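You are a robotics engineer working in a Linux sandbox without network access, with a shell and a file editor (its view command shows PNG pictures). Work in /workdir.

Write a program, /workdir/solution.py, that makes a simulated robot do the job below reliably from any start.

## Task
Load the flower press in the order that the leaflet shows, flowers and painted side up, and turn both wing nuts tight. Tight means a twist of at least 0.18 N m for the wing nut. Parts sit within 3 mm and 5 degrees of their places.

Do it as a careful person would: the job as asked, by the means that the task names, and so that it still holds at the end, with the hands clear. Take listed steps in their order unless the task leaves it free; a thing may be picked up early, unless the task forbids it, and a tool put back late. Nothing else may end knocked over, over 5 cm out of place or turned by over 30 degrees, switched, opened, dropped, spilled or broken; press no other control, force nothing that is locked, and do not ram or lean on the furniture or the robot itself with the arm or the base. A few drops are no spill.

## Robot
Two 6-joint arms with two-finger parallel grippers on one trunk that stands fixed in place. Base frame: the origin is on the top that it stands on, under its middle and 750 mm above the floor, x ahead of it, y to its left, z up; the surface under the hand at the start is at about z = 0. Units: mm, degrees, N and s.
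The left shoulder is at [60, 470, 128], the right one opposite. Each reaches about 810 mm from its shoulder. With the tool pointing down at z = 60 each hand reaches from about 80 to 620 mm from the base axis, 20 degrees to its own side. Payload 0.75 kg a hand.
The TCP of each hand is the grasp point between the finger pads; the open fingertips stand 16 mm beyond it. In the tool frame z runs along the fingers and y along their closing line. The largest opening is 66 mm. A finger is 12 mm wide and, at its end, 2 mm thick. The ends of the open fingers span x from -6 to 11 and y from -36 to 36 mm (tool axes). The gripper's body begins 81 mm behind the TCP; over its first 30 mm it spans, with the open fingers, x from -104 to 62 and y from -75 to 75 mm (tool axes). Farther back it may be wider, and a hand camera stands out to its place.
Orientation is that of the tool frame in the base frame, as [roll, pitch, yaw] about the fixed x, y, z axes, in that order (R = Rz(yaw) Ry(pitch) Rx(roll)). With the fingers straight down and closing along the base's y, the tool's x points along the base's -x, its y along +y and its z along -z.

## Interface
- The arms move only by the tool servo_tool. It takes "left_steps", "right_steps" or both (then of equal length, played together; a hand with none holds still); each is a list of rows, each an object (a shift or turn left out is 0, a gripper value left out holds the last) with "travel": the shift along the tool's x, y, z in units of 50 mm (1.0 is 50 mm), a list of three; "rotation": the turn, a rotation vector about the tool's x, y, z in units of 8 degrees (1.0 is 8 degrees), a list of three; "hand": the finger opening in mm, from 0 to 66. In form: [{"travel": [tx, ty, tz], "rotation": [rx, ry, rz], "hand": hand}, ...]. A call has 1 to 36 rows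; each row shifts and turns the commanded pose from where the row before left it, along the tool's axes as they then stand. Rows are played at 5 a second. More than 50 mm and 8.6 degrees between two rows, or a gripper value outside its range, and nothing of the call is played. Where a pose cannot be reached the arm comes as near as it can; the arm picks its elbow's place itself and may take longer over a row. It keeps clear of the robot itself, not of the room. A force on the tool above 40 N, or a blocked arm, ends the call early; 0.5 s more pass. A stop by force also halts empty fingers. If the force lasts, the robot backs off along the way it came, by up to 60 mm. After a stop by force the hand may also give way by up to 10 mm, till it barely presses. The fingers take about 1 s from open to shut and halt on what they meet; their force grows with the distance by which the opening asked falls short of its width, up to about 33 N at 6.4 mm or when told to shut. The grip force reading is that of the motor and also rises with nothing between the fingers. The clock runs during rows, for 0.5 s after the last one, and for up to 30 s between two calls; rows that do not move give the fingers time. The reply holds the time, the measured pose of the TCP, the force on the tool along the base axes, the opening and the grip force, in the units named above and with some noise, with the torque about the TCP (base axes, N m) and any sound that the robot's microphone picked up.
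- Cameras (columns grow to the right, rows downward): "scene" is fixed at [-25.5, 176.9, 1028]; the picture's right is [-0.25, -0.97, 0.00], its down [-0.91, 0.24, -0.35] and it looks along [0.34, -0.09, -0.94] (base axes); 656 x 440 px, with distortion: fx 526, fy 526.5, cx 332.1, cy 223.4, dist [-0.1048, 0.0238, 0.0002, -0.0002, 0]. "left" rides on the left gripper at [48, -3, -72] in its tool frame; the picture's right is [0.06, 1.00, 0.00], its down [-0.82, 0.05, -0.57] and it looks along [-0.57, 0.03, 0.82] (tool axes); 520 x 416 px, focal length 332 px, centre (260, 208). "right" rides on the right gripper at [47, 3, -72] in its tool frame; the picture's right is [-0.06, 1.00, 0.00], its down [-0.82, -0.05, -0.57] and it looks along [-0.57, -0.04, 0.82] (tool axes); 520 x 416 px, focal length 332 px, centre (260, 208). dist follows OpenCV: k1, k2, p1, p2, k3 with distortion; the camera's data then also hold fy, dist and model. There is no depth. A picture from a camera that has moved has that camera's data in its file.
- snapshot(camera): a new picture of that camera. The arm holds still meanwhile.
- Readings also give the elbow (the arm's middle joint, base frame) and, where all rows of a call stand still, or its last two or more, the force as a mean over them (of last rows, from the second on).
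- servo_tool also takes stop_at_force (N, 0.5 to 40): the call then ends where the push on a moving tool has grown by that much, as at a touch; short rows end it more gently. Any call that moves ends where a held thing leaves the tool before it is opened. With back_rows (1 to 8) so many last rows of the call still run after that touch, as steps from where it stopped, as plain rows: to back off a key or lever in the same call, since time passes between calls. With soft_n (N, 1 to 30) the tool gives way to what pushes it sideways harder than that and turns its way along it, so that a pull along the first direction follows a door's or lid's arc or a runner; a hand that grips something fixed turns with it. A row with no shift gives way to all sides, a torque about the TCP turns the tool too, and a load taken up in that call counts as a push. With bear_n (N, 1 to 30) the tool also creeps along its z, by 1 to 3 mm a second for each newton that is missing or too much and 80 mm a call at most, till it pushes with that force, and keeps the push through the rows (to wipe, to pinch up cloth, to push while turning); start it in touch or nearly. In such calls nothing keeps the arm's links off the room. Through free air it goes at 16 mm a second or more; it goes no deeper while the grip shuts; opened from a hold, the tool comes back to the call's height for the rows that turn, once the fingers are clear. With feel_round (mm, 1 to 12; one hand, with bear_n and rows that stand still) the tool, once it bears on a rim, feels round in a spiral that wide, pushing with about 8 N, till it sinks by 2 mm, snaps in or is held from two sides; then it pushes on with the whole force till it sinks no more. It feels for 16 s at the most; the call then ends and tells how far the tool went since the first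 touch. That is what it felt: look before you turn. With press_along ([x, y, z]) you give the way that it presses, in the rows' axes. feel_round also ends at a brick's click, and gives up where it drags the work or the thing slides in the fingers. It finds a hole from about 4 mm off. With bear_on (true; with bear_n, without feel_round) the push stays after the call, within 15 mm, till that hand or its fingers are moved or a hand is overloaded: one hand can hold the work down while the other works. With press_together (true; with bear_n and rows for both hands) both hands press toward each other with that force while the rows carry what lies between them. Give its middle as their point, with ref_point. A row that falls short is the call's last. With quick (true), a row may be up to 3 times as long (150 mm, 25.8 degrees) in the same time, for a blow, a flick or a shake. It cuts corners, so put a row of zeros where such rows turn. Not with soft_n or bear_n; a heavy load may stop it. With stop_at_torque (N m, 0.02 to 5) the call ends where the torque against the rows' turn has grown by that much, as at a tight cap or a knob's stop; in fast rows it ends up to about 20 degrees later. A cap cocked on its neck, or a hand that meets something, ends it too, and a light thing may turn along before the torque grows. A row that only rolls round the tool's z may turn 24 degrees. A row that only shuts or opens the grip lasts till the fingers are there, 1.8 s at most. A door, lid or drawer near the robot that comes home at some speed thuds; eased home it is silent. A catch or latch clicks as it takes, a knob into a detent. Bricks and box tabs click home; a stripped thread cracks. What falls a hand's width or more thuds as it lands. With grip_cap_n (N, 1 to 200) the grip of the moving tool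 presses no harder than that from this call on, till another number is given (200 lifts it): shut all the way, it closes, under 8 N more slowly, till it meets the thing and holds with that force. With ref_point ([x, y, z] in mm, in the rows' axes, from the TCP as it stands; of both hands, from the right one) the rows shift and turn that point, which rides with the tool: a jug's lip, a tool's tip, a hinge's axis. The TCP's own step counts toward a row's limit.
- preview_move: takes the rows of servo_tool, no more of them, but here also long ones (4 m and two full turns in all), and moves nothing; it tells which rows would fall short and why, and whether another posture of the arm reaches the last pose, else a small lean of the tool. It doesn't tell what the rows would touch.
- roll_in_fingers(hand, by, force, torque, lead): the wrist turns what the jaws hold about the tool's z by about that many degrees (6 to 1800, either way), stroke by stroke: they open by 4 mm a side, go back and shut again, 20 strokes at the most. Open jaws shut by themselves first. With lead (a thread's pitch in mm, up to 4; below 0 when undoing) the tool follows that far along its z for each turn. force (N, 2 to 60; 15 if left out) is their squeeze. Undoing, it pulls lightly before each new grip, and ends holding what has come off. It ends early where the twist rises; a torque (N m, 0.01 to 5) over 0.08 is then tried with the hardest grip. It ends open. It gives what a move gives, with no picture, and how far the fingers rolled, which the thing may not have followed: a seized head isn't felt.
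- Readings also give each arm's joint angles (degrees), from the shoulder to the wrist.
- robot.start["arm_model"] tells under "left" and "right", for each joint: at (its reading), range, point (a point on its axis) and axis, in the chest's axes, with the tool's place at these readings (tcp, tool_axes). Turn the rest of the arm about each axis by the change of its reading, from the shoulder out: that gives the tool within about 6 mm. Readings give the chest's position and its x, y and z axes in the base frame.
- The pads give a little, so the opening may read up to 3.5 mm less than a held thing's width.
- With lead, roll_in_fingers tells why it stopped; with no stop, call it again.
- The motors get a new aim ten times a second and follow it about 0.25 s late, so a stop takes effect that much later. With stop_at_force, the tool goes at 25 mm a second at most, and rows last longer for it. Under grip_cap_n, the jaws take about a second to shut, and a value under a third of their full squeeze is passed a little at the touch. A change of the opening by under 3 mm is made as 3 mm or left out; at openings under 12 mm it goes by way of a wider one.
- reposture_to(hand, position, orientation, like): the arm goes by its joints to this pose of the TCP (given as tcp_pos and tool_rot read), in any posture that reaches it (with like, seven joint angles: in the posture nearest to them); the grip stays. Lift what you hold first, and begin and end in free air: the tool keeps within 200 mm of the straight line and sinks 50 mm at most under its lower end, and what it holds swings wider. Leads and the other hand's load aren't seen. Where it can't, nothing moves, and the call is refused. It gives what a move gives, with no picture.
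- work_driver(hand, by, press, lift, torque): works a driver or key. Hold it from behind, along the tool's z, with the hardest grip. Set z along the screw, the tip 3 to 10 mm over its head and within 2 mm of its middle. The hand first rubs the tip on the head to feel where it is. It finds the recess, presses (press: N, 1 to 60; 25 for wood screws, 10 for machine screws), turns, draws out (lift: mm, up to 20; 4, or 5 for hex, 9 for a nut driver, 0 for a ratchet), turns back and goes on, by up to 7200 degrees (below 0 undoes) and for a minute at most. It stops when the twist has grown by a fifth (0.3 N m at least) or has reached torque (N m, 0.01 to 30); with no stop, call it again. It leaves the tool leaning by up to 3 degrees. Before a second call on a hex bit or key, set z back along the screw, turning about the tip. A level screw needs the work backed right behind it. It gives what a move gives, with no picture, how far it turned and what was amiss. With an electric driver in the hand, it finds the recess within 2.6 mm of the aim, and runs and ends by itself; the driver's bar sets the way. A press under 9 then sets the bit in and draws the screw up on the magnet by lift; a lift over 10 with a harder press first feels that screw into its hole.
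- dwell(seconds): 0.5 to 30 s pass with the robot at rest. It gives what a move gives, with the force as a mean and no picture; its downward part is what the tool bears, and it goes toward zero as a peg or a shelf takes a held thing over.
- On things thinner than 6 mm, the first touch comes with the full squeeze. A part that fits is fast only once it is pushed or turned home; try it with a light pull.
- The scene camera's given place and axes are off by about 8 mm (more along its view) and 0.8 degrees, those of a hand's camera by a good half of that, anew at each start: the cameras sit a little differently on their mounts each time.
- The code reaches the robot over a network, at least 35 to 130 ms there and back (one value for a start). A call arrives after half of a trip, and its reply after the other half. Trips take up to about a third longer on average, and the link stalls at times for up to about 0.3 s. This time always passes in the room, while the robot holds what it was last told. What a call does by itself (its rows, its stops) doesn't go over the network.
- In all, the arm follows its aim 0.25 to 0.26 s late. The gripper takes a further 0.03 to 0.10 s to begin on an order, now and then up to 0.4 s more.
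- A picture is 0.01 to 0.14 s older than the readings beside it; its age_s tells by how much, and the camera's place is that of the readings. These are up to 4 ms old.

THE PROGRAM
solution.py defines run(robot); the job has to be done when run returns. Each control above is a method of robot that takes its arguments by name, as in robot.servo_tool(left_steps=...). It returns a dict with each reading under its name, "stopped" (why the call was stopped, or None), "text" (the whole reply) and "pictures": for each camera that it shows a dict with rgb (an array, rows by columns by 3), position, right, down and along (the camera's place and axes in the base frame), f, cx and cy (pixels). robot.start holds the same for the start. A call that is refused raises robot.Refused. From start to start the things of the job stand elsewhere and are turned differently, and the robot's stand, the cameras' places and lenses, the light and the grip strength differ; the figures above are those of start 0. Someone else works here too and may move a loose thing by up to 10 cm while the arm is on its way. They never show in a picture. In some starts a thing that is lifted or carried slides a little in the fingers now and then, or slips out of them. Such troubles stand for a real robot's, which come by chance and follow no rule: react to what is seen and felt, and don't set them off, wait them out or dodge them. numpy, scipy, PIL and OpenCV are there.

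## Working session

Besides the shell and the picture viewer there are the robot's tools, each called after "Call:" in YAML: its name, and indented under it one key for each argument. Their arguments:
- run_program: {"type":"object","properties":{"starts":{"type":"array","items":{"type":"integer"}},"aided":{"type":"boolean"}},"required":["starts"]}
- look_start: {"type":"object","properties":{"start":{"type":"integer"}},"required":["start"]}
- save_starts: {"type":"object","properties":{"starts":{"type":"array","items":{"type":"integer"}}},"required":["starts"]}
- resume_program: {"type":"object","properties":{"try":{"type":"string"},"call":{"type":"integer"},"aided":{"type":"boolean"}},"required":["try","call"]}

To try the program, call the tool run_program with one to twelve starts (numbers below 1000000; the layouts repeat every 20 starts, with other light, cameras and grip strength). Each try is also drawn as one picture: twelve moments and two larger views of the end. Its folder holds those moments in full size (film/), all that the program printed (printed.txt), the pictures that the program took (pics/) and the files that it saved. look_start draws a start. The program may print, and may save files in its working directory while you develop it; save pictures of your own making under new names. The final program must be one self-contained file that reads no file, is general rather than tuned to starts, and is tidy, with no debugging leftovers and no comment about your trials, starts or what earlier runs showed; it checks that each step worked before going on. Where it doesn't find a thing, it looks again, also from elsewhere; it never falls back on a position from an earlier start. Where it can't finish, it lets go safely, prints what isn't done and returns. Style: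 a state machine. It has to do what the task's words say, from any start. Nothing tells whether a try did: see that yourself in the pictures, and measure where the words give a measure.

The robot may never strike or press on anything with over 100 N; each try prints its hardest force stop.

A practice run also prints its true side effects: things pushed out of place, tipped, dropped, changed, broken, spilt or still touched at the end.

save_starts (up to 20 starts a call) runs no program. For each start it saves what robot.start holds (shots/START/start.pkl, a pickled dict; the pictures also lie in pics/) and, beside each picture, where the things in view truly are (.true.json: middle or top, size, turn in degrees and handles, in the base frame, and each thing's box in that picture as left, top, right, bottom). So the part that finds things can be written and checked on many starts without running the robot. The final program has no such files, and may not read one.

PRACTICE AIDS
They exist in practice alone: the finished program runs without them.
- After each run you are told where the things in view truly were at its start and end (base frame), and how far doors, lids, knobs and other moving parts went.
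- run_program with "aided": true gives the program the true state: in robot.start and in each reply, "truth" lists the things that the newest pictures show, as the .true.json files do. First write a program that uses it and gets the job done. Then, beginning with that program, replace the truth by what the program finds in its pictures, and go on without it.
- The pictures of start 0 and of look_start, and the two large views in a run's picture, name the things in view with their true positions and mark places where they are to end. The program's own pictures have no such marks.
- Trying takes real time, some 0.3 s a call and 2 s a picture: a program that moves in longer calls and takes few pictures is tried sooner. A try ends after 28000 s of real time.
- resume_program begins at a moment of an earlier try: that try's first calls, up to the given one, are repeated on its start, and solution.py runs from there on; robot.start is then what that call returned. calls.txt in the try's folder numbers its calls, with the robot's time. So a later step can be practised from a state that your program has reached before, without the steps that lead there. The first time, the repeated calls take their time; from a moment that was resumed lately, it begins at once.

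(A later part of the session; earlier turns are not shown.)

View /workdir/v/m.png

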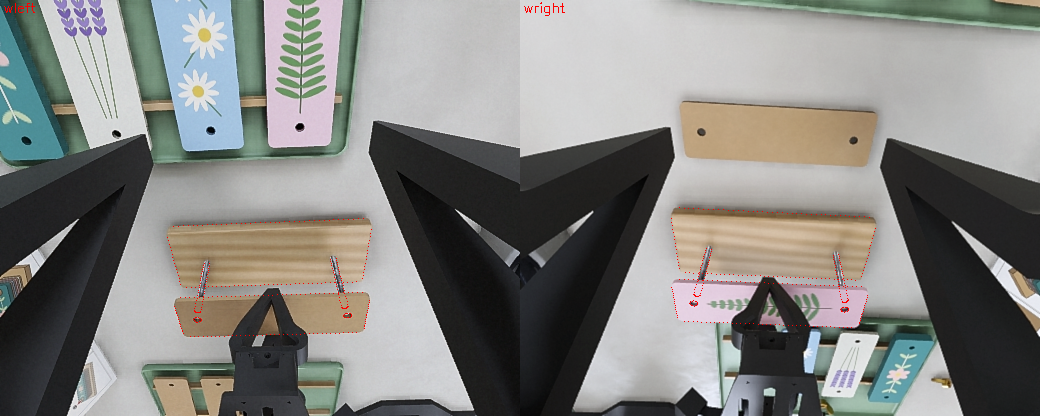

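```bash
cd /workdir && ls && wc -l src/*.py && cat src/a_head.py src/b_view.py
```

```text
__pycache__
build.sh
cal0.pkl
cal1.py
cal2.py
cal3.pkl
cal3.py
cal6.pkl
calb0.pkl
calb3.pkl
calb6.pkl
col.py
dev.py
exp1.py
fing.py
fing2.py
lib.py
mont.py
off.py
pics
press.py
runs
shots
solution.py
src
start0
t1.py
t2.py
t3.py
t4.py
t5.py
t6.py
v
vis0.py
  190 src/a_head.py
  356 src/b_view.py
  247 src/c_arm.py
   64 src/d_hand.py
  139 src/e_job.py
   61 src/f_plates.py
 1057 total
"""Loads the flower press in the leaflet's order and tightens both wing nuts.

Lengths are in mm, angles in degrees. A pose is a 4 x 4 matrix. "Read" poses are those the motors
report; "true" poses include the joint and camera errors, which each arm measures with its own camera.
"""
import itertools

import cv2
import numpy as np

# Parts
PLATE_LENGTH, PLATE_WIDTH, HOLE_X, HOLE_R = 170.0, 52.0, 68.0, 3.5
THICKNESS = {"card": 4.0, "lavender": 4.0, "fern": 4.0, "daisy": 4.0, "board": 10.0}
BASE_LENGTH, BASE_WIDTH, BASE_TOP, BASE_SIDE = 209.0, 83.3, 14.2, 10.5
BOLT_R, BOLT_TOP = 3.0, 80.0
RAIL_TOP, TRAY_FLOOR = 14.0, 5.0

# Hand, in the tool frame. The finger's outline is given from its inner face at the tip.
FINGER = np.array([[13.8, 12.4, -10.0], [8.2, 1.8, 16.1], [8.2, 0.2, 16.1], [-1.5, 0.1, 15.9], [-15.8, 4.0, -25.0]])
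TIP_X, TIP_Z, OPEN = 3.3, 16.0, 66.0
TRAVEL_Z = 125.0

# Both hands reach both bolts from straight above only while the base lies along x at this place.
WORK_X, BASE_GYRATION = 270.0, 105.0

# Joint friction: the middle and the half width of the band of commands in which a joint stays put.
BAND_MIDDLE = np.array([0.0, -0.35, 0.15, 0.1, -0.1, 0.0])
BAND = np.array([0.4, 0.7, -0.8, 0.35, 0.5, 0.4])

X, Y, Z = np.eye(3)


class Trouble(Exception):
    """A step did not work out."""


# ---------------------------------------------------------------- geometry

def rot(vector):
    return cv2.Rodrigues(np.radians(np.asarray(vector, float)))[0]


def rotvec(matrix):
    return np.degrees(cv2.Rodrigues(np.ascontiguousarray(matrix[:3, :3]))[0].ravel())


def frame(rotation=None, position=(0, 0, 0)):
    pose = np.eye(4)
    if rotation is not None:
        pose[:3, :3] = rotation
    pose[:3, 3] = position
    return pose


def shift(x=0.0, y=0.0, z=0.0):
    return frame(None, (x, y, z))


def turn(axis, angle):
    return frame(rot(np.asarray(axis, float) * angle))


def flat(x, y, z, yaw):
    return frame(rot(Z * yaw), (x, y, z))


def twist(six):
    return frame(rot(six[3:]), six[:3])


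def untwist(pose):
    return np.r_[pose[:3, 3], rotvec(pose)]


def inv(pose):
    return frame(pose[:3, :3].T, -pose[:3, :3].T @ pose[:3, 3])


def apply(pose, points):
    return np.asarray(points, float) @ pose[:3, :3].T + pose[:3, 3]


def unit(vector):
    return vector / (np.linalg.norm(vector, axis=-1, keepdims=True) + 1e-12)


def heading(pose):
    return np.degrees(np.arctan2(pose[1, 0], pose[0, 0]))


def tilt(pose):
    return np.degrees(np.arccos(np.clip(pose[2, 2], -1, 1)))


def wrap(angle, period=360.0):
    return (angle + period / 2) % period - period / 2


def levelled(pose, z, near):
    """A pose laid level at height z, and turned by half a turn if that brings its heading closer to near."""
    return flat(*pose[:2, 3], z, near + wrap(heading(pose) - near, 180))


def apart(a, b):
    """Level distance between two poses."""
    return np.linalg.norm(a[:2, 3] - b[:2, 3])


def pointing_down(position, yaw, pitch=0.0):
    """A tool pose whose camera faces along the heading yaw; pitch turns its gaze toward the vertical."""
    return frame(rot(Z * yaw) @ rot(Y * pitch) @ np.diag([-1.0, 1.0, -1.0]), position)


def gauss_newton(residuals, x, rounds, step=0.01):
    """Minimises the sum of squares of what residuals(x) gives; returns x and the normal matrix."""
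    for _ in range(rounds):
        r = residuals(x)
        jac = np.stack([(residuals(x + e * step) - r) / step for e in np.eye(len(x))], 1)
        normal = jac.T @ jac + 1e-9 * np.eye(len(x))
        x = x - np.linalg.solve(normal, jac.T @ r)
    return x, normal


class Chain:
    """The kinematics of one arm."""

    MOVING = [0, 1, 3, 4, 5, 6]

    def __init__(self, start, side):
        model = start["arm_model"][side]
        chest = frame(np.array(start["chest axes"]).T, start["chest position"])
        self.home = np.array(model["at"])[self.MOVING]
        self.limits = np.array(model["range"])[self.MOVING]
        self.points = apply(chest, np.array(model["point"])[self.MOVING])
        self.axes = unit(np.array(model["axis"])[self.MOVING] @ chest[:3, :3].T)
        self.tool = read_pose(start, side)
        self.shoulder = self.points[1]

    def forward(self, q):
        """The tool's pose, and each joint's axis and a point on it."""
        pose, axes, points = np.eye(4), [], []
        for axis, point, angle in zip(self.axes, self.points, q - self.home):
            axes.append(pose[:3, :3] @ axis)
            points.append(pose[:3, :3] @ point + pose[:3, 3])
            rotation = rot(axis * angle)
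            pose = pose @ frame(rotation, point - rotation @ point)
        return pose @ self.tool, np.array(axes), np.array(points)

    def pose(self, q):
        return self.forward(q)[0]

    def jacobian(self, q):
        pose, axes, points = self.forward(q)
        return pose, np.vstack([np.radians(np.cross(axes, pose[:3, 3] - points)).T, axes.T])

    def inverse(self, pose, q=None):
        """Joint angles for a pose, elbow up and wrist unflipped unless q says otherwise; None if there are none."""
        seeded = q is not None
        if not seeded:
            q = self.home * [1, 1, 1, 0, 1, 1]
            way, was = pose[:2, 3] - self.shoulder[:2], self.tool[:2, 3] - self.shoulder[:2]
            q[0] += self.axes[0, 2] * wrap(np.degrees(np.arctan2(way[1], way[0]) - np.arctan2(was[1], was[0])))
            rest = self.pose(q)[:3, :3].T @ pose[:3, :3]
            spin = np.degrees(np.arctan2(rest[1, 0] - rest[0, 1], rest[0, 0] + rest[1, 1]))
            q[5] += spin * np.sign(self.axes[5] @ self.tool[:3, 2])
        for _ in range(40):
            now, jac = self.jacobian(q)
            error = np.r_[pose[:3, 3] - now[:3, 3], rotvec(pose[:3, :3] @ now[:3, :3].T)]
            if np.abs(error).max() < 2e-3:
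                return q if seeded else np.r_[q[:5], wrap(q[5])]
            change = np.linalg.solve(jac.T @ jac + 1e-6 * np.eye(6), jac.T @ error)
            q = q + change * min(1.0, 20 / np.abs(change).max())
        return None

    def margin(self, q):
        """Degrees left to the nearest joint limit, stretched elbow or straight wrist."""
        if q is None:
            return -1e3
        return min((q - self.limits[:, 0]).min(), (self.limits[:, 1] - q).min(), q[2] - 12, q[4] - 12)


def read_pose(reply, side):
    roll, pitch, yaw = reply[side + "_tool_rot"]
    return frame(rot(Z * yaw) @ rot(Y * pitch) @ rot(X * roll), reply[side + "_tcp_pos"])


def camera_pose(picture):
    u, _, vt = np.linalg.svd(np.array([picture["right"], picture["down"], picture["along"]], float).T)
    return frame(u @ vt, picture["position"])


# ---------------------------------------------------------------- outlines
# An outline is, for an eye given in the thing's frame: edge points, outward normals and tangents.

def join(*outlines):
    return tuple(np.vstack(parts) for parts in zip(*outlines))


def level_edge(points, normals):
    return points, normals, np.cross(Z, normals)


def slab_outline(eye, length, width, height):
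    """The silhouette of a slab with round corners whose top is at z = 0."""
    xs, ys = np.linspace(6 - length / 2, length / 2 - 6, 40), np.linspace(6 - width / 2, width / 2 - 6, 16)
    points = np.array([(x, s * width / 2, 0) for s in (1, -1) for x in xs]
                      + [(s * length / 2, y, 0) for s in (1, -1) for y in ys])
    normals = np.array([Y * s for s in (1, -1) for _ in xs] + [X * s for s in (1, -1) for _ in ys])
    points[((eye - points) * normals).sum(1) > 0, 2] = -height
    return level_edge(points, normals)


def circle_outline(centre, radius, count=16, eye=None, side=0):
    """A level circle; with an eye, only its near (side 1) or far (side -1) part."""
    angles = np.arange(count) * 2 * np.pi / count
    normals = np.c_[np.cos(angles), np.sin(angles), 0 * angles]
    if side:
        normals = normals[side * (normals @ (eye - centre) - radius) > 0]
    return level_edge(centre + radius * normals, normals)


def rod_outline(eye, centre, radius, low, high, count):
    """The two flanks of an upright cylinder."""
    way = eye[:2] - centre[:2]
    middle, half = np.arctan2(way[1], way[0]), np.arccos(min(1.0, radius / (np.linalg.norm(way) + 1e-6)))
    normals = np.repeat([[np.cos(a), np.sin(a), 0] for a in (middle + half, middle - half)], count, 0)
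    points = np.r_[centre[:2], 0] + radius * normals + np.outer(np.tile(np.linspace(low, high, count), 2), Z)
    return points, normals, np.tile(Z, (2 * count, 1))


def plate_outline(kind):
    def outline(eye):
        return join(slab_outline(eye, PLATE_LENGTH, PLATE_WIDTH, THICKNESS[kind]),
                    circle_outline(X * HOLE_X, HOLE_R), circle_outline(-X * HOLE_X, HOLE_R))
    return outline


def behind_box(eye, points, low, high):
    """Which points a box hides from the eye."""
    ray = points - eye + 1e-9
    a, b = (np.asarray(low) - eye) / ray, (np.asarray(high) - eye) / ray
    enter, leave = np.minimum(a, b).max(1), np.maximum(a, b).min(1)
    return (enter < leave) & (enter < 1) & (leave > 0)


def base_outline(stack, covered=(0.0, 0.0)):
    """The base under plates of this height; covered tells how far other parts reach up each bolt beyond that."""
    def outline(eye):
        parts, top = [slab_outline(eye, BASE_LENGTH, BASE_WIDTH, BASE_SIDE)], BOLT_TOP - BASE_TOP
        for x, extra in zip((HOLE_X, -HOLE_X), covered):
            low = stack + extra + 4
            if low < top - 3:
                parts.append(rod_outline(eye, X * x, BOLT_R, low, top - 2, max(4, int((top - low) / 3))))
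                parts.append(circle_outline(np.array([x, 0, top - 0.4]), BOLT_R - 0.1, 24, eye, -1))
        points, normals, tangents = join(*parts)
        half = np.array([PLATE_LENGTH / 2 + 3, PLATE_WIDTH / 2 + 3, 0])
        keep = ~behind_box(eye, points, -half, half + Z * (stack + 1)) | (stack == 0)
        return points[keep], normals[keep], tangents[keep]
    return outline


def finger_outline(opening):
    def outline(eye):
        parts = []
        for s in (1, -1):
            corners = (FINGER + Y * opening / 2) * [1, s, 1]
            for a, b, count, normal in ((0, 1, 14, X), (2, 3, 10, -Y * s), (3, 4, 16, -Y * s)):
                along = np.linspace(0.1, 0.9, count)[:, None]
                parts.append((corners[a] + along * (corners[b] - corners[a]), np.tile(normal, (count, 1)),
                              np.tile(unit(corners[b] - corners[a]), (count, 1))))
        return join(*parts)
    return outline


# ---------------------------------------------------------------- pictures

# Colours as log(red / green) and log(blue / green) against the table, with how far they may stray.
COLOURS = {
    "tan": (0.135, -0.23, 0.085, 0.125), "tray": (-0.2, -0.16, 0.11, 0.11), "pink": (0.1, 0.04, 0.06, 0.06),
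    "blue": (-0.16, 0.12, 0.1, 0.075), "teal": (-0.75, 0.04, 0.5, 0.13), "purple": (0.14, 0.33, 0.16, 0.22),
    "plain": (0.0, 0.0, 0.055, 0.065), "brass": (0.28, -1.2, 0.3, 0.72),
}


class Fit:
    """An outline laid onto a picture: its pose, how well the edges agree, and how firmly they fix the pose."""

    def __init__(self, pose, share=0.0, count=0, firmness=None):
        self.pose, self.share, self.count, self.firmness = pose, share, count, firmness

    def good(self, share=0.62, count=40):
        return self.share >= share and self.count >= count


class View:
    """One picture from a hand's camera, evened out in brightness and colour."""

    def __init__(self, arm, picture, opening):
        self.arm, self.opening = arm, opening
        self.f = picture["f"]
        self.centre = np.array([picture["cx"], picture["cy"]]) - 0.5
        self.q = arm.chain.inverse(camera_pose(picture) @ inv(arm.nominal_mount), arm.q)
        self.raw = picture["rgb"]
        self.height, self.width = self.raw.shape[:2]
        self.develop()

    def develop(self):
        self.free = self.free_of_fingers()
        rgb = self.raw.astype(np.float32) + 1
        clipped = np.clip((rgb.min(2, keepdims=True) - 235) / 20, 0, 1)
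        rgb = rgb / (self.arm.white * (1 - clipped) + clipped).astype(np.float32)
        self.rgb = rgb / np.float32(np.percentile(rgb.max(2)[self.free], 80) / 0.82)
        lab = cv2.cvtColor(np.clip(self.rgb / 1.15, 0, 1), cv2.COLOR_RGB2Lab) * np.float32([0.65, 1.1, 1.1])
        self.lab = cv2.GaussianBlur(lab, (0, 0), 0.7)
        smooth = cv2.GaussianBlur(self.rgb, (0, 0), 0.9) + 0.01
        self.red, self.blue = np.log(smooth[..., 0] / smooth[..., 1]), np.log(smooth[..., 2] / smooth[..., 1])
        self.bright = smooth.max(2)

    @property
    def tool(self):
        return self.arm.true_pose(self.q)

    @property
    def camera(self):
        return self.tool @ self.arm.mount

    def project(self, points):
        """Pixels of points given in the camera's frame."""
        return points[..., :2] / np.maximum(points[..., 2:], 1.0) * self.f + self.centre

    def pixels(self, points):
        """Pixels of points given in the base frame."""
        return self.project(apply(inv(self.camera), points))

    def on_level(self, pixels, z):
        """Where the rays through these pixels meet the height z."""
        camera = self.camera
        offsets = (np.asarray(pixels, float) - self.centre) / self.f
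        rays = np.concatenate([offsets, np.ones_like(offsets[..., :1])], -1) @ camera[:3, :3].T
        return camera[:3, 3] + rays * ((z - camera[2, 3]) / np.minimum(rays[..., 2:], -1e-3))

    def free_of_fingers(self):
        mask = np.zeros((self.height, self.width), np.uint8)
        for s in (1, -1):
            root = FINGER[3] + 1.9 * (FINGER[4] - FINGER[3])
            corners = np.vstack([FINGER[0] + Y * 70, FINGER, root, root + Y * 70]) + Y * self.opening / 2
            pixels = self.project(apply(inv(self.arm.mount), corners * [1, s, 1]))
            cv2.fillPoly(mask, [np.round(pixels).astype(np.int32)], 1)
        return cv2.dilate(mask, np.ones((7, 7), np.uint8)) == 0

    def sees(self, pixels, border=3):
        col, row = np.round(pixels[..., 0]).astype(int), np.round(pixels[..., 1]).astype(int)
        inside = (col >= border) & (col < self.width - border) & (row >= border) & (row < self.height - border)
        return inside & self.free[np.clip(row, 0, self.height - 1), np.clip(col, 0, self.width - 1)]

    def colour(self, name):
        red, blue, red_range, blue_range = COLOURS[name]
        near = ((self.red - red) / red_range) ** 2 + ((self.blue - blue) / blue_range) ** 2 < 1
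        return near & (self.bright > (0.15 if name == "brass" else 0.3)) & self.free

    @staticmethod
    def sample(image, pixels):
        pixels = pixels.astype(np.float32)
        return cv2.remap(image, pixels[..., 0], pixels[..., 1], cv2.INTER_LINEAR, borderMode=cv2.BORDER_REPLICATE)

    def trace(self, outline, pose):
        """The visible points of an outline at this pose in the camera's frame, their pixels and their normals."""
        points, normals, tangents = outline(inv(pose)[:3, 3])
        seen = apply(pose, points)
        pixels = self.project(seen)
        across = unit((self.project(apply(pose, points + 0.1 * tangents)) - pixels)[:, ::-1] * [1, -1])
        across *= np.sign(((self.project(apply(pose, points + 0.1 * normals)) - pixels) * across).sum(1))[:, None]
        keep = self.sees(pixels) & (seen[:, 2] > 20)
        return points[keep], pixels[keep], across[keep]

    def edges(self, pixels, across, reach):
        """How far the likeliest edge lies along each normal, and its strength."""
        steps = np.arange(-reach - 1, reach + 1.01, 0.5)
        along = across[:, ::-1] * [1, -1]
        line = pixels[:, None] + steps[:, None] * across[:, None]
        profile = sum(self.sample(self.lab, line + k * along[:, None]) for k in (-1, 0, 1)) / 3
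        slope = np.linalg.norm(profile[:, 2:] - profile[:, :-2], axis=2)
        steps, inner = steps[2:-2], slope[:, 1:-1]
        peaks = (inner >= slope[:, 2:]) & (inner >= slope[:, :-2]) & self.sees(line[:, 2:-2], 1)
        score = peaks * inner * np.exp(-0.5 * (steps / reach) ** 2)
        rows, best = np.arange(len(pixels)), score.argmax(1)
        a, b, c = slope[rows, best], slope[rows, best + 1], slope[rows, best + 2]
        return steps[best] + np.clip(0.25 * (a - c) / np.minimum(a - 2 * b + c, -1e-6), -0.5, 0.5), score.max(1)

    def slide(self, outline, pose, reach, swing, step=2.0):
        """Tries shifts and turns of a pose (camera frame) within its own plane for the best-matching edges."""
        points, pixels, across = self.trace(outline, pose)
        if len(points) < 10:
            return pose
        grid = np.arange(-reach, reach + 0.01, step)
        offsets = np.array([(x, y, 0) for x in grid for y in grid])
        best = (-1, pose)
        for angle in np.arange(-swing, swing + 0.01, step):
            tried = self.project(apply(pose, apply(turn(Z, angle), points) + offsets[:, None]))
            span = across * max(1.5, 0.6 * step * self.f / pose[2, 3])
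            jump = np.linalg.norm(self.sample(self.lab, tried + span) - self.sample(self.lab, tried - span), axis=2)
            score = (np.minimum(jump, 14) * self.sees(tried)).sum(1)
            if score.max() > best[0]:
                best = (score.max(), pose @ shift(*offsets[score.argmax()]) @ turn(Z, angle))
        return best[1]

    def fit(self, outline, pose, spread, reaches=(6, 4, 3, 2, 2), prior=None):
        """Refines a pose (camera frame) on the picture's edges; it stays within about spread of the prior."""
        prior = pose if prior is None else prior
        x, spread = untwist(inv(prior) @ pose), np.asarray(spread, float)
        for reach in reaches:
            points, pixels, across = self.trace(outline, prior @ twist(x))
            if len(points) < 10:
                return Fit(prior)
            offset, strength = self.edges(pixels, across, reach)
            targets, found = pixels + offset[:, None] * across, strength > 1.0

            def misses(x):
                return ((self.project(apply(prior @ twist(x), points)) - targets) * across).sum(1)

            for _ in range(3):
                weight = found / (1 + (misses(x) / (0.3 * reach)) ** 2) / max(0.7, reach / 4)
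                x, normal = gauss_newton(lambda x: np.r_[weight * misses(x), x / spread], x, 1)
        agree = found & (np.abs(misses(x)) < 0.9)
        return Fit(prior @ twist(x), agree.mean(), agree.sum(), normal - np.diag(spread ** -2.0))

    def locate(self, outline, pose, reach=0, swing=0):
        """Finds a thing that lies level near this pose (base frame)."""
        camera = self.camera
        seen = inv(camera) @ pose
        if reach:
            seen = self.slide(outline, seen, reach, swing)
        doubt = self.arm.doubt
        fit = self.fit(outline, seen, [8, 8, 0.6 * doubt, 0.2 * doubt, 0.2 * doubt, 6],
                       (12, 9, 6, 4, 3, 2, 2) if doubt > 2 else (7, 5, 3, 2, 2))
        fit.seen, fit.pose = fit.pose, camera @ fit.pose
        return fit

    def held_plate(self, kind, held):
        """The fit of a plate between the fingers, near this pose in the tool's frame; it is masked out afterwards."""
        prior = inv(self.arm.mount) @ held
        fits = [self.fit(plate_outline(kind), prior @ shift(x, 0, z) @ turn(Y, pitch), (3, 0.7, 4, 0.5, 3, 0.7),
                         (6, 4, 3, 2, 2), prior) for x in (0, 2.5, -2.5) for z, pitch in ((0, 0), (-3, 0), (0, 3), (0, -3))]
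        fit = max(fits, key=lambda fit: fit.count)
        corners = np.array([[1, 1, 0], [-1, 1, 0], [-1, -1, 0], [1, -1, 0]]) * [PLATE_LENGTH / 2 + 2, PLATE_WIDTH / 2 + 1.5, 0]
        mask = cv2.fillPoly(np.zeros(self.free.shape, np.uint8),
                            [np.round(self.project(apply(fit.pose, corners))).astype(np.int32)], 1)
        self.free = self.free & (mask == 0)
        fit.pose = self.arm.mount @ fit.pose
        return fit

    def from_above(self, z, scale=2.5, reach=330.0):
        """A grid of points on the level z round the spot looked at, their pixels and which are visible."""
        middle = self.on_level(self.centre - [0, 60], z)
        steps = np.arange(-reach, reach, scale)
        grid = np.dstack([*np.meshgrid(middle[0] + steps, middle[1] + steps), np.full((len(steps),) * 2, z)])
        pixels = self.pixels(grid)
        steep = np.linalg.norm(grid[..., :2] - self.camera[:2, 3], axis=2) < 1.8 * (self.camera[2, 3] - z)
        return grid, pixels, self.sees(pixels) & steep

    def stencil(self, z, layers, period=180, most=4, scale=2.5):
        """Level poses at which coloured boxes match best.

        Each layer is (colour mask, weight, box, box cut out of it), a box being (middle x, length, width).
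        """
        grid, pixels, visible = self.from_above(z, scale)
        steps = np.arange(-125, 125.1, scale)
        xs, ys = np.meshgrid(steps, steps)
        maps = [self.sample(layer[0].astype(np.float32), pixels) * visible for layer in layers]
        visible = visible.astype(np.float32)
        best, best_yaw = np.full(visible.shape, -9.0), np.zeros(visible.shape)
        for yaw in range(0, period, 6):
            c, s = np.cos(np.radians(yaw)), np.sin(np.radians(yaw))
            u, v, score = c * xs + s * ys, c * ys - s * xs, 0
            for image, (_, weight, *boxes) in zip(maps, layers):
                inside = [(abs(u - x) <= length / 2) & (abs(v) <= width / 2) for x, length, width in boxes]
                kernel = (inside[0] & ~inside[1] if len(boxes) > 1 else inside[0]).astype(np.float32)
                kernel /= kernel.sum()
                cover = cv2.filter2D(visible, -1, kernel, borderType=cv2.BORDER_CONSTANT)
                share = cv2.filter2D(image, -1, kernel, borderType=cv2.BORDER_CONSTANT)
                score = score + weight * share / (0.3 + 0.7 * cover)
            best_yaw[score > best] = yaw
            best = np.maximum(best, score)
        found = []
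        for _ in range(most):
            at = np.unravel_index(best.argmax(), best.shape)
            found.append((best[at], flat(*grid[at], best_yaw[at])))
            local = apply(inv(found[-1][1]), grid)
            best[(abs(local[..., 0]) < 100) & (abs(local[..., 1]) < 45)] = -9
        return found

    def share(self, mask, pose, length, width):
        """The part of a level box's visible area that the mask covers, and the part that is visible."""
        xs, ys = np.meshgrid(np.linspace(-length / 2, length / 2, 41), np.linspace(-width / 2, width / 2, 15))
        pixels = self.pixels(apply(pose, np.dstack([xs, ys, 0 * xs])))
        visible = self.sees(pixels)
        return (self.sample(mask.astype(np.float32), pixels) * visible).sum() / max(1, visible.sum()), visible.mean()

    def plate_kind(self, pose):
        """Which plate lies at this pose, by its colours; None if none."""
        shares = {name: self.share(self.colour(name), pose, PLATE_LENGTH - 10, PLATE_WIDTH - 8)[0]
                  for name in ("tan", "pink", "blue", "teal", "purple", "plain")}
        if shares["purple"] > 0.03 and shares["plain"] > 0.35:
            return "lavender"
        for name, kind, least in (("tan", "card", 0.7), ("teal", "board", 0.4), ("blue", "daisy", 0.3),
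                                  ("pink", "fern", 0.3)):
            if shares[name] > least:
                return kind
        return None

    def plates(self, kind):
        """Fits of all plates of this kind in view, whether on the tray's rails or lower down."""
        whole, around = (0, PLATE_LENGTH, PLATE_WIDTH), (0, PLATE_LENGTH + 24, PLATE_WIDTH + 24)
        if kind == "lavender":
            mask = self.colour("purple")
            body = mask | self.colour("plain")
            layers = [(mask, 1.2, (31, 50, 28)), (body, 0.4, whole), (body, -0.3, around, whole)]
        else:
            mask = self.colour({"card": "tan", "fern": "pink", "daisy": "blue", "board": "teal"}[kind])
            layers = [(mask, 1, (0, PLATE_LENGTH, PLATE_WIDTH), (0, 110, 30)), (mask, -1, around, whole)]
        if mask.sum() < 100:
            return []
        fits = []
        for level in (RAIL_TOP, 0.0):
            z = level + THICKNESS[kind]
            for score, pose in self.stencil(z, layers, 360 if kind == "lavender" else 180, 4 if kind == "card" else 1):
                if score > 0.4 and all(apart(pose, other.pose) > 35 for other in fits):
                    fit = self.locate(plate_outline(kind), pose, 8, 6)
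                    if fit.good(count=50) and self.plate_kind(fit.pose) == kind:
                        fits.append(fit)
            if fits and kind != "card":
                break
        return fits

    def base(self, stack, covered):
        """The fit of the press's base, if it is in view."""
        mask, whole = self.colour("tan"), (0, BASE_LENGTH + 4, BASE_WIDTH + 4)
        around = (0, BASE_LENGTH + 34, BASE_WIDTH + 34)
        layers = [(mask, 1, whole, (0, PLATE_LENGTH, PLATE_WIDTH)), (mask | self.colour("tray"), -1, around, whole)]
        for score, pose in self.stencil(BASE_TOP - 3, layers, most=2):
            if score > 0.35:
                fit = self.locate(base_outline(stack, covered), shift(z=3) @ pose, 10, 6)
                if fit.good():
                    return fit
        return None
```

```bash
cd /workdir && cat src/c_arm.py src/d_hand.py
```

```text
# ---------------------------------------------------------------- arms

class Link:
    """The robot, and its latest readings."""

    def __init__(self, robot):
        self.robot, self.reply = robot, robot.start

    def servo(self, **arguments):
        self.reply = self.robot.servo_tool(**arguments)
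        return self.reply["stopped"]

    def picture(self, side):
        return self.robot.snapshot(camera=side)["pictures"][side]


class Arm:
    """One arm with its camera. It takes true poses and keeps track of the pose last commanded."""

    # The errors: six joint offsets, the sag of shoulder and elbow, the camera's shift and turn on its mount.
    ERROR_SPREAD = np.array([0.7, 1.0, 1.0, 3.0, 3.0, 3.0, 0.5, 0.5, 4.0, 4.0, 8.0, 0.4, 0.4, 0.4])

    def __init__(self, link, side):
        start = link.robot.start
        self.link, self.side, self.sign = link, side, 1 if side == "left" else -1
        self.chain = Chain(start, side)
        self.aim, self.adrift = self.chain.tool.copy(), False
        self.q = self.chain.home.copy()
        self.nominal_mount = inv(self.chain.tool) @ camera_pose(start["pictures"][side])
        self.errors, self.doubt = np.zeros(14), 15.0
        self.white = np.ones(3, np.float32)
        self.finger_fit, self.sightings = None, []

    # Where the arm is

    @property
    def mount(self):
        return self.nominal_mount @ twist(self.errors[8:])

    def joint_errors(self, q):
        _, _, points = self.chain.forward(q)
        reach = np.linalg.norm(points[4, :2] - points[[1, 2], :2], axis=1)
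        return self.errors[:6] + np.r_[0, self.errors[6:8] * (reach - 330) / 330, 0, 0, 0]

    def true_pose(self, q):
        return self.chain.pose(q + self.joint_errors(q))

    def solve(self, pose, near=None):
        """The joint readings at which the tool truly has this pose; None if out of reach."""
        q = self.chain.inverse(pose, near)
        return None if q is None else q - self.joint_errors(q - self.errors[:6])

    def reaches(self, pose, margin=3.0):
        return self.chain.margin(self.solve(pose)) > margin

    @property
    def pose(self):
        return self.true_pose(self.q)

    @property
    def opening(self):
        return self.link.reply[self.side + "_gripper_width"]

    def outward(self, position):
        """The heading from the shoulder to a place: the wrist's roll is at its middle there."""
        way = np.asarray(position)[:2] - self.chain.shoulder[:2]
        return np.degrees(np.arctan2(way[1], way[0]))

    # Moving

    def rows(self, poses, step, swing):
        rows = []
        for pose in poses:
            way, about = pose[:3, 3] - self.aim[:3, 3], rotvec(inv(self.aim) @ pose)
            count = int(max(1, np.ceil(np.linalg.norm(way) / step), np.ceil(np.linalg.norm(about) / swing)))
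            for _ in range(count):
                travel = self.aim[:3, :3].T @ way / count
                rows.append({"travel": (travel / 50).tolist(), "rotation": (about / count / 8).tolist()})
                self.aim = self.aim @ frame(rot(about / count), travel)
        return rows

    def play(self, rows, **options):
        """Plays rows; returns why they were stopped, or None."""
        stopped = None
        while rows and not stopped:
            stopped = self.link.servo(**{self.side + "_steps": rows[:36]}, **options)
            rows = rows[36:]
        reply = self.link.reply
        self.q = self.chain.inverse(read_pose(reply, self.side), np.array(reply[self.side + "_joint angles"])[Chain.MOVING])
        if stopped:
            self.aim, self.adrift = self.chain.pose(self.q + BAND_MIDDLE), True
        return stopped

    def follow(self, joints, step=48.0, swing=8.4, rest=0, hand=None, **options):
        """Commands these joint readings in turn, each allowing for the middle of the friction band."""
        rows = self.rows([self.chain.pose(q + BAND_MIDDLE) for q in joints], step, swing) + [{} for _ in range(rest)]
        if hand is not None:
            rows[0]["hand"] = hand
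        return self.play(rows, **options)

    def line(self, start, pose, step):
        """Joint readings along a straight line from the readings start to a true pose."""
        goal = self.solve(pose)
        if self.chain.margin(goal) < 0:
            raise Trouble(f"the {self.side} hand cannot reach {np.round(pose[:3, 3])}")
        a, b = self.chain.pose(start), self.chain.pose(goal)
        count = int(max(1, np.ceil(np.linalg.norm(b[:3, 3] - a[:3, 3]) / step), np.ceil(np.abs(goal - start).max() / 9),
                        np.ceil(np.linalg.norm(rotvec(inv(a) @ b)) / 7.5)))
        path = []
        for t in np.arange(1, count + 1) / count:
            between = start + t * (goal - start)
            q = self.chain.inverse(frame(self.chain.pose(between)[:3, :3], a[:3, 3] + t * (b - a)[:3, 3]), between)
            path.append(between if self.chain.margin(q) < 0 else q)
        return path

    def move(self, *poses, step=35.0, shake=False, **options):
        path = [self.q]
        for pose in poses:
            path += self.line(path[-1], pose, step)
        if shake:
            path += self.shaking(path[-1])
        return self.follow(path[1:], **options)

    def travel(self, pose, height=TRAVEL_Z, **options):
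        """Goes to a pose by way of a height that clears the bolts."""
        now, ways = self.pose, []
        if now[2, 3] < height - 15:
            ways.append(shift(z=height - now[2, 3]) @ now)
        if pose[2, 3] < height - 15:
            ways.append(shift(z=height - pose[2, 3]) @ pose)
        if self.move(*ways, pose, **options):
            raise Trouble(f"the {self.side} arm was stopped on its way")
        if self.adrift and pose[2, 3] > 95:
            self.anchor()

    @staticmethod
    def shaking(q, count=12):
        """A dying quiver of all joints, which leaves each near the middle of its friction band."""
        return [q + size * BAND for size in np.linspace(3.2, 1.0, count) * (-1) ** np.arange(count)] + [q]

    def hover(self, pose, rounds=2):
        """Shakes the arm to rest at a pose in free air; returns what has to be added to joint commands there."""
        goal, bias = self.solve(pose), np.zeros(6)
        path = self.line(self.q, pose, 20.0)
        for count in range(1, rounds + 1):
            self.follow(path + self.shaking(goal + bias))
            path, bias = [], bias + (goal - self.q) / count
        return bias

    def anchor(self):
        """Makes the commanded pose known again after a call that was stopped."""
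        read = self.chain.pose(self.q)
        angles = [np.arctan2(read[2, 1], read[2, 2]), -np.arcsin(read[2, 0]), np.arctan2(read[1, 0], read[0, 0])]
        try:
            self.link.reply = self.link.robot.reposture_to(
                hand=self.side, position=read[:3, 3].tolist(), orientation=np.degrees(angles).tolist(),
                like=self.link.reply[self.side + "_joint angles"])
            self.aim, self.adrift = read, False
        except self.link.robot.Refused:
            pass

    def grip(self, opening, force=200):
        self.play([{"hand": float(opening)}, {}, {}], grip_cap_n=force)
        return self.opening

    # Seeing

    def look(self):
        return View(self, self.link.picture(self.side), self.opening)

    def gaze(self, spot, yaw, distance, pitch=25.0, lead=0.2):
        """The tool pose from which the camera sees a spot, lead (radians) above the picture's middle."""
        pose = pointing_down((0, 0, 0), yaw, pitch)
        return shift(*(np.asarray(spot) - apply(pose @ self.mount, unit(Z - lead * Y) * distance))) @ pose

    def measure_fingers(self, view):
        """Finds the camera's place on its mount, and its white, from open fingers over the bare table."""
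        grey = cv2.GaussianBlur(view.raw.max(2).astype(np.float32), (0, 0), 1.0)
        light = np.percentile(grey, 75)
        view.free = np.ones_like(view.free)
        view.lab = np.dstack([np.minimum(grey / light, 0.7) * 60, 0 * grey, 0 * grey]).astype(np.float32)
        outline, best = finger_outline(view.opening), (-np.inf, None)
        grid = np.arange(-13, 13.1, 0.7)
        offsets = np.array([(x, y, 0) for x in grid for y in grid])
        for depth in range(-26, 27, 2):
            pose = shift(z=depth) @ inv(self.nominal_mount)
            points, _, across = view.trace(outline, pose)
            tried = view.project(apply(pose, points) + offsets[:, None])
            rise = view.sample(view.lab, tried + 3 * across) - view.sample(view.lab, tried - 3 * across)
            score = rise[..., 0].sum(1)
            best = max(best, (score.max(), shift(*offsets[score.argmax()]) @ pose), key=lambda entry: entry[0])
        fit = view.fit(outline, best[1], [9, 9, 9, 0.4, 0.4, 0.4])
        if not fit.good(0.7):
            return False
        self.finger_fit = fit
        self.errors[8:] = untwist(inv(self.nominal_mount) @ inv(fit.pose))
        pixels = view.raw[view.free_of_fingers() & (grey > 0.75 * light)].astype(np.float32) + 1
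        ratios = pixels / pixels[:, 1:2]
        plain = (abs(np.log(ratios[:, 0])) < 0.13) & (abs(np.log(ratios[:, 2])) < 0.14)
        unclipped = plain & (pixels.max(1) < 254)
        self.white = np.median(ratios[unclipped if unclipped.sum() > 3000 else plain], 0)
        return True

    def note(self, view, name, z, fit):
        """Keeps a sighting of a thing that lies level at height z, for calibrate()."""
        slack = np.linalg.inv(fit.firmness + 1e-4 * np.eye(6)) + np.diag([0.15] * 3 + [0.05] * 3) ** 2
        self.sightings.append((view.q, name, z, fit.seen, np.linalg.cholesky(np.linalg.inv(slack)).T))

    def calibrate(self):
        """Fits the arm's errors to all sightings; returns the things' poses and the typical misfit."""
        places = {}
        for q, name, z, seen, _ in self.sightings:
            pose = self.true_pose(q) @ self.mount @ seen
            places.setdefault(name, flat(*pose[:2, 3], z, heading(pose)))
        names = list(places)
        finger_weight = np.linalg.cholesky(np.linalg.inv(
            np.linalg.inv(self.finger_fit.firmness + 1e-4 * np.eye(6)) + np.diag([0.4] * 3 + [0.3] * 3) ** 2)).T

        def placed(x):
            return {name: places[name] @ flat(*x[14 + 3 * i:16 + 3 * i], 0, x[16 + 3 * i]) for i, name in enumerate(names)}

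        def misfits(x):
            self.errors, poses, cameras, out = x[:14], placed(x), {}, []
            mount = self.mount
            for q, name, _, seen, weight in self.sightings:
                if id(q) not in cameras:
                    cameras[id(q)] = self.true_pose(q) @ mount
                error = untwist(inv(cameras[id(q)] @ seen) @ poses[name])
                if abs(error[5]) > 90 or np.abs(error[3:]).max() > 90:
                    error = untwist(inv(cameras[id(q)] @ seen) @ poses[name] @ turn(Z, 180))
                out.append(weight @ error)
            return np.array(out)

        def residuals(x):
            body = (misfits(x) * trust[:, None]).ravel()
            fingers = finger_weight @ untwist(inv(self.finger_fit.pose) @ inv(self.mount))
            return np.r_[body, fingers, (x[:14] - usual) / self.ERROR_SPREAD, x[14:] / 100]

        usual = np.r_[self.errors[0], np.zeros(13)]
        x, trust = np.r_[self.errors, np.zeros(3 * len(names))], np.ones(len(self.sightings))
        for _ in range(5):
            x, _ = gauss_newton(residuals, x, 1)
            sizes = np.linalg.norm(misfits(x), axis=1)
            trust = 1 / np.sqrt(1 + (sizes / max(4.0, 1.5 * np.median(sizes))) ** 2)
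        return placed(x), np.median(sizes)


# ---------------------------------------------------------------- what a hand knows

class Hand(Arm):
    """An arm and the poses of the plates as its own camera has found them."""

    def __init__(self, link, side, kinds):
        super().__init__(link, side)
        self.kinds, self.things = kinds, {}
        self.other, self.hearsay = None, np.eye(4)

    def stand_by(self):
        """Goes to the pose beside the work place from which this hand watches while the other one works."""
        pose = pointing_down((WORK_X, self.sign * 205, 200), -self.sign * 90)
        if np.abs(untwist(inv(pose) @ self.pose)).max() > 15:
            self.travel(pose, hand=OPEN, rest=2)

    def find_fingers(self):
        for x, y in ((150, 170), (110, 200), (130, 140), (180, 120)):
            self.travel(pointing_down((x, self.sign * y, 130), 0, 20), hand=OPEN, rest=2)
            if self.measure_fingers(self.look()):
                return
        raise Trouble(f"the {self.side} camera does not see its fingers")

    def view_from(self, spot, yaw, distance, pitch=20.0, lean=0.0):
        """Looks at a spot, more aslant than asked if the reach requires it; None if even that fails."""
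        spot = np.asarray(spot, float)
        for less in range(0, 41, 5):
            pose = self.gaze(spot, yaw, distance, pitch - less)
            pose = shift(*spot) @ turn(rot(Z * yaw) @ X, lean) @ shift(*-spot) @ pose
            if self.reaches(pose, 8):
                self.travel(pose, rest=2)
                return self.look()
        return None

    def take_stock(self, view, search):
        """Notes the plates on the tray in a view, and calibrates the arm on them."""
        if search:
            found = [(kind, fit) for kind in self.kinds for fit in view.plates(kind) if fit.pose[0, 3] < 520]
        else:
            found = [(kind, view.locate(plate_outline(kind), pose, 8, 4)) for (kind, _), pose in self.things.items()
                     if view.share(view.free, pose, PLATE_LENGTH, PLATE_WIDTH)[1] > 0.6]
        for kind, fit in found:
            if fit.good(0.7, 50):
                name = next((name for name, pose in self.things.items() if name[0] == kind
                             and apart(pose, fit.pose) < 35), (kind, len(self.sightings)))
                self.note(view, name, RAIL_TOP + THICKNESS[kind], fit)
        if self.sightings:
            self.things = self.calibrate()[0]
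            self.doubt = max(1.0, 15 / len({id(sighting[0]) for sighting in self.sightings}) ** 1.5)

    def survey(self):
        self.find_fingers()
        tray = np.array([340.0, self.sign * 275, 15])
        views = [(0, 340, 25, 0), (-60, 290, 20, 8), (60, 290, 20, -8), (120, 250, 5, 8), (0, 250, 0, 0), (-120, 250, 5, -8)]
        for count, (swing, distance, pitch, lean) in enumerate(views):
            view = self.view_from(tray, self.outward(tray) + swing, distance, pitch, lean)
            if view:
                self.take_stock(view, search=count < 3)

    def swivelled(self, angle):
        """The move that a turn of the whole arm about its first joint gives to all it has seen."""
        foot = self.chain.points[0]
        return shift(*foot) @ turn(self.chain.axes[0], angle) @ shift(*-foot)
```

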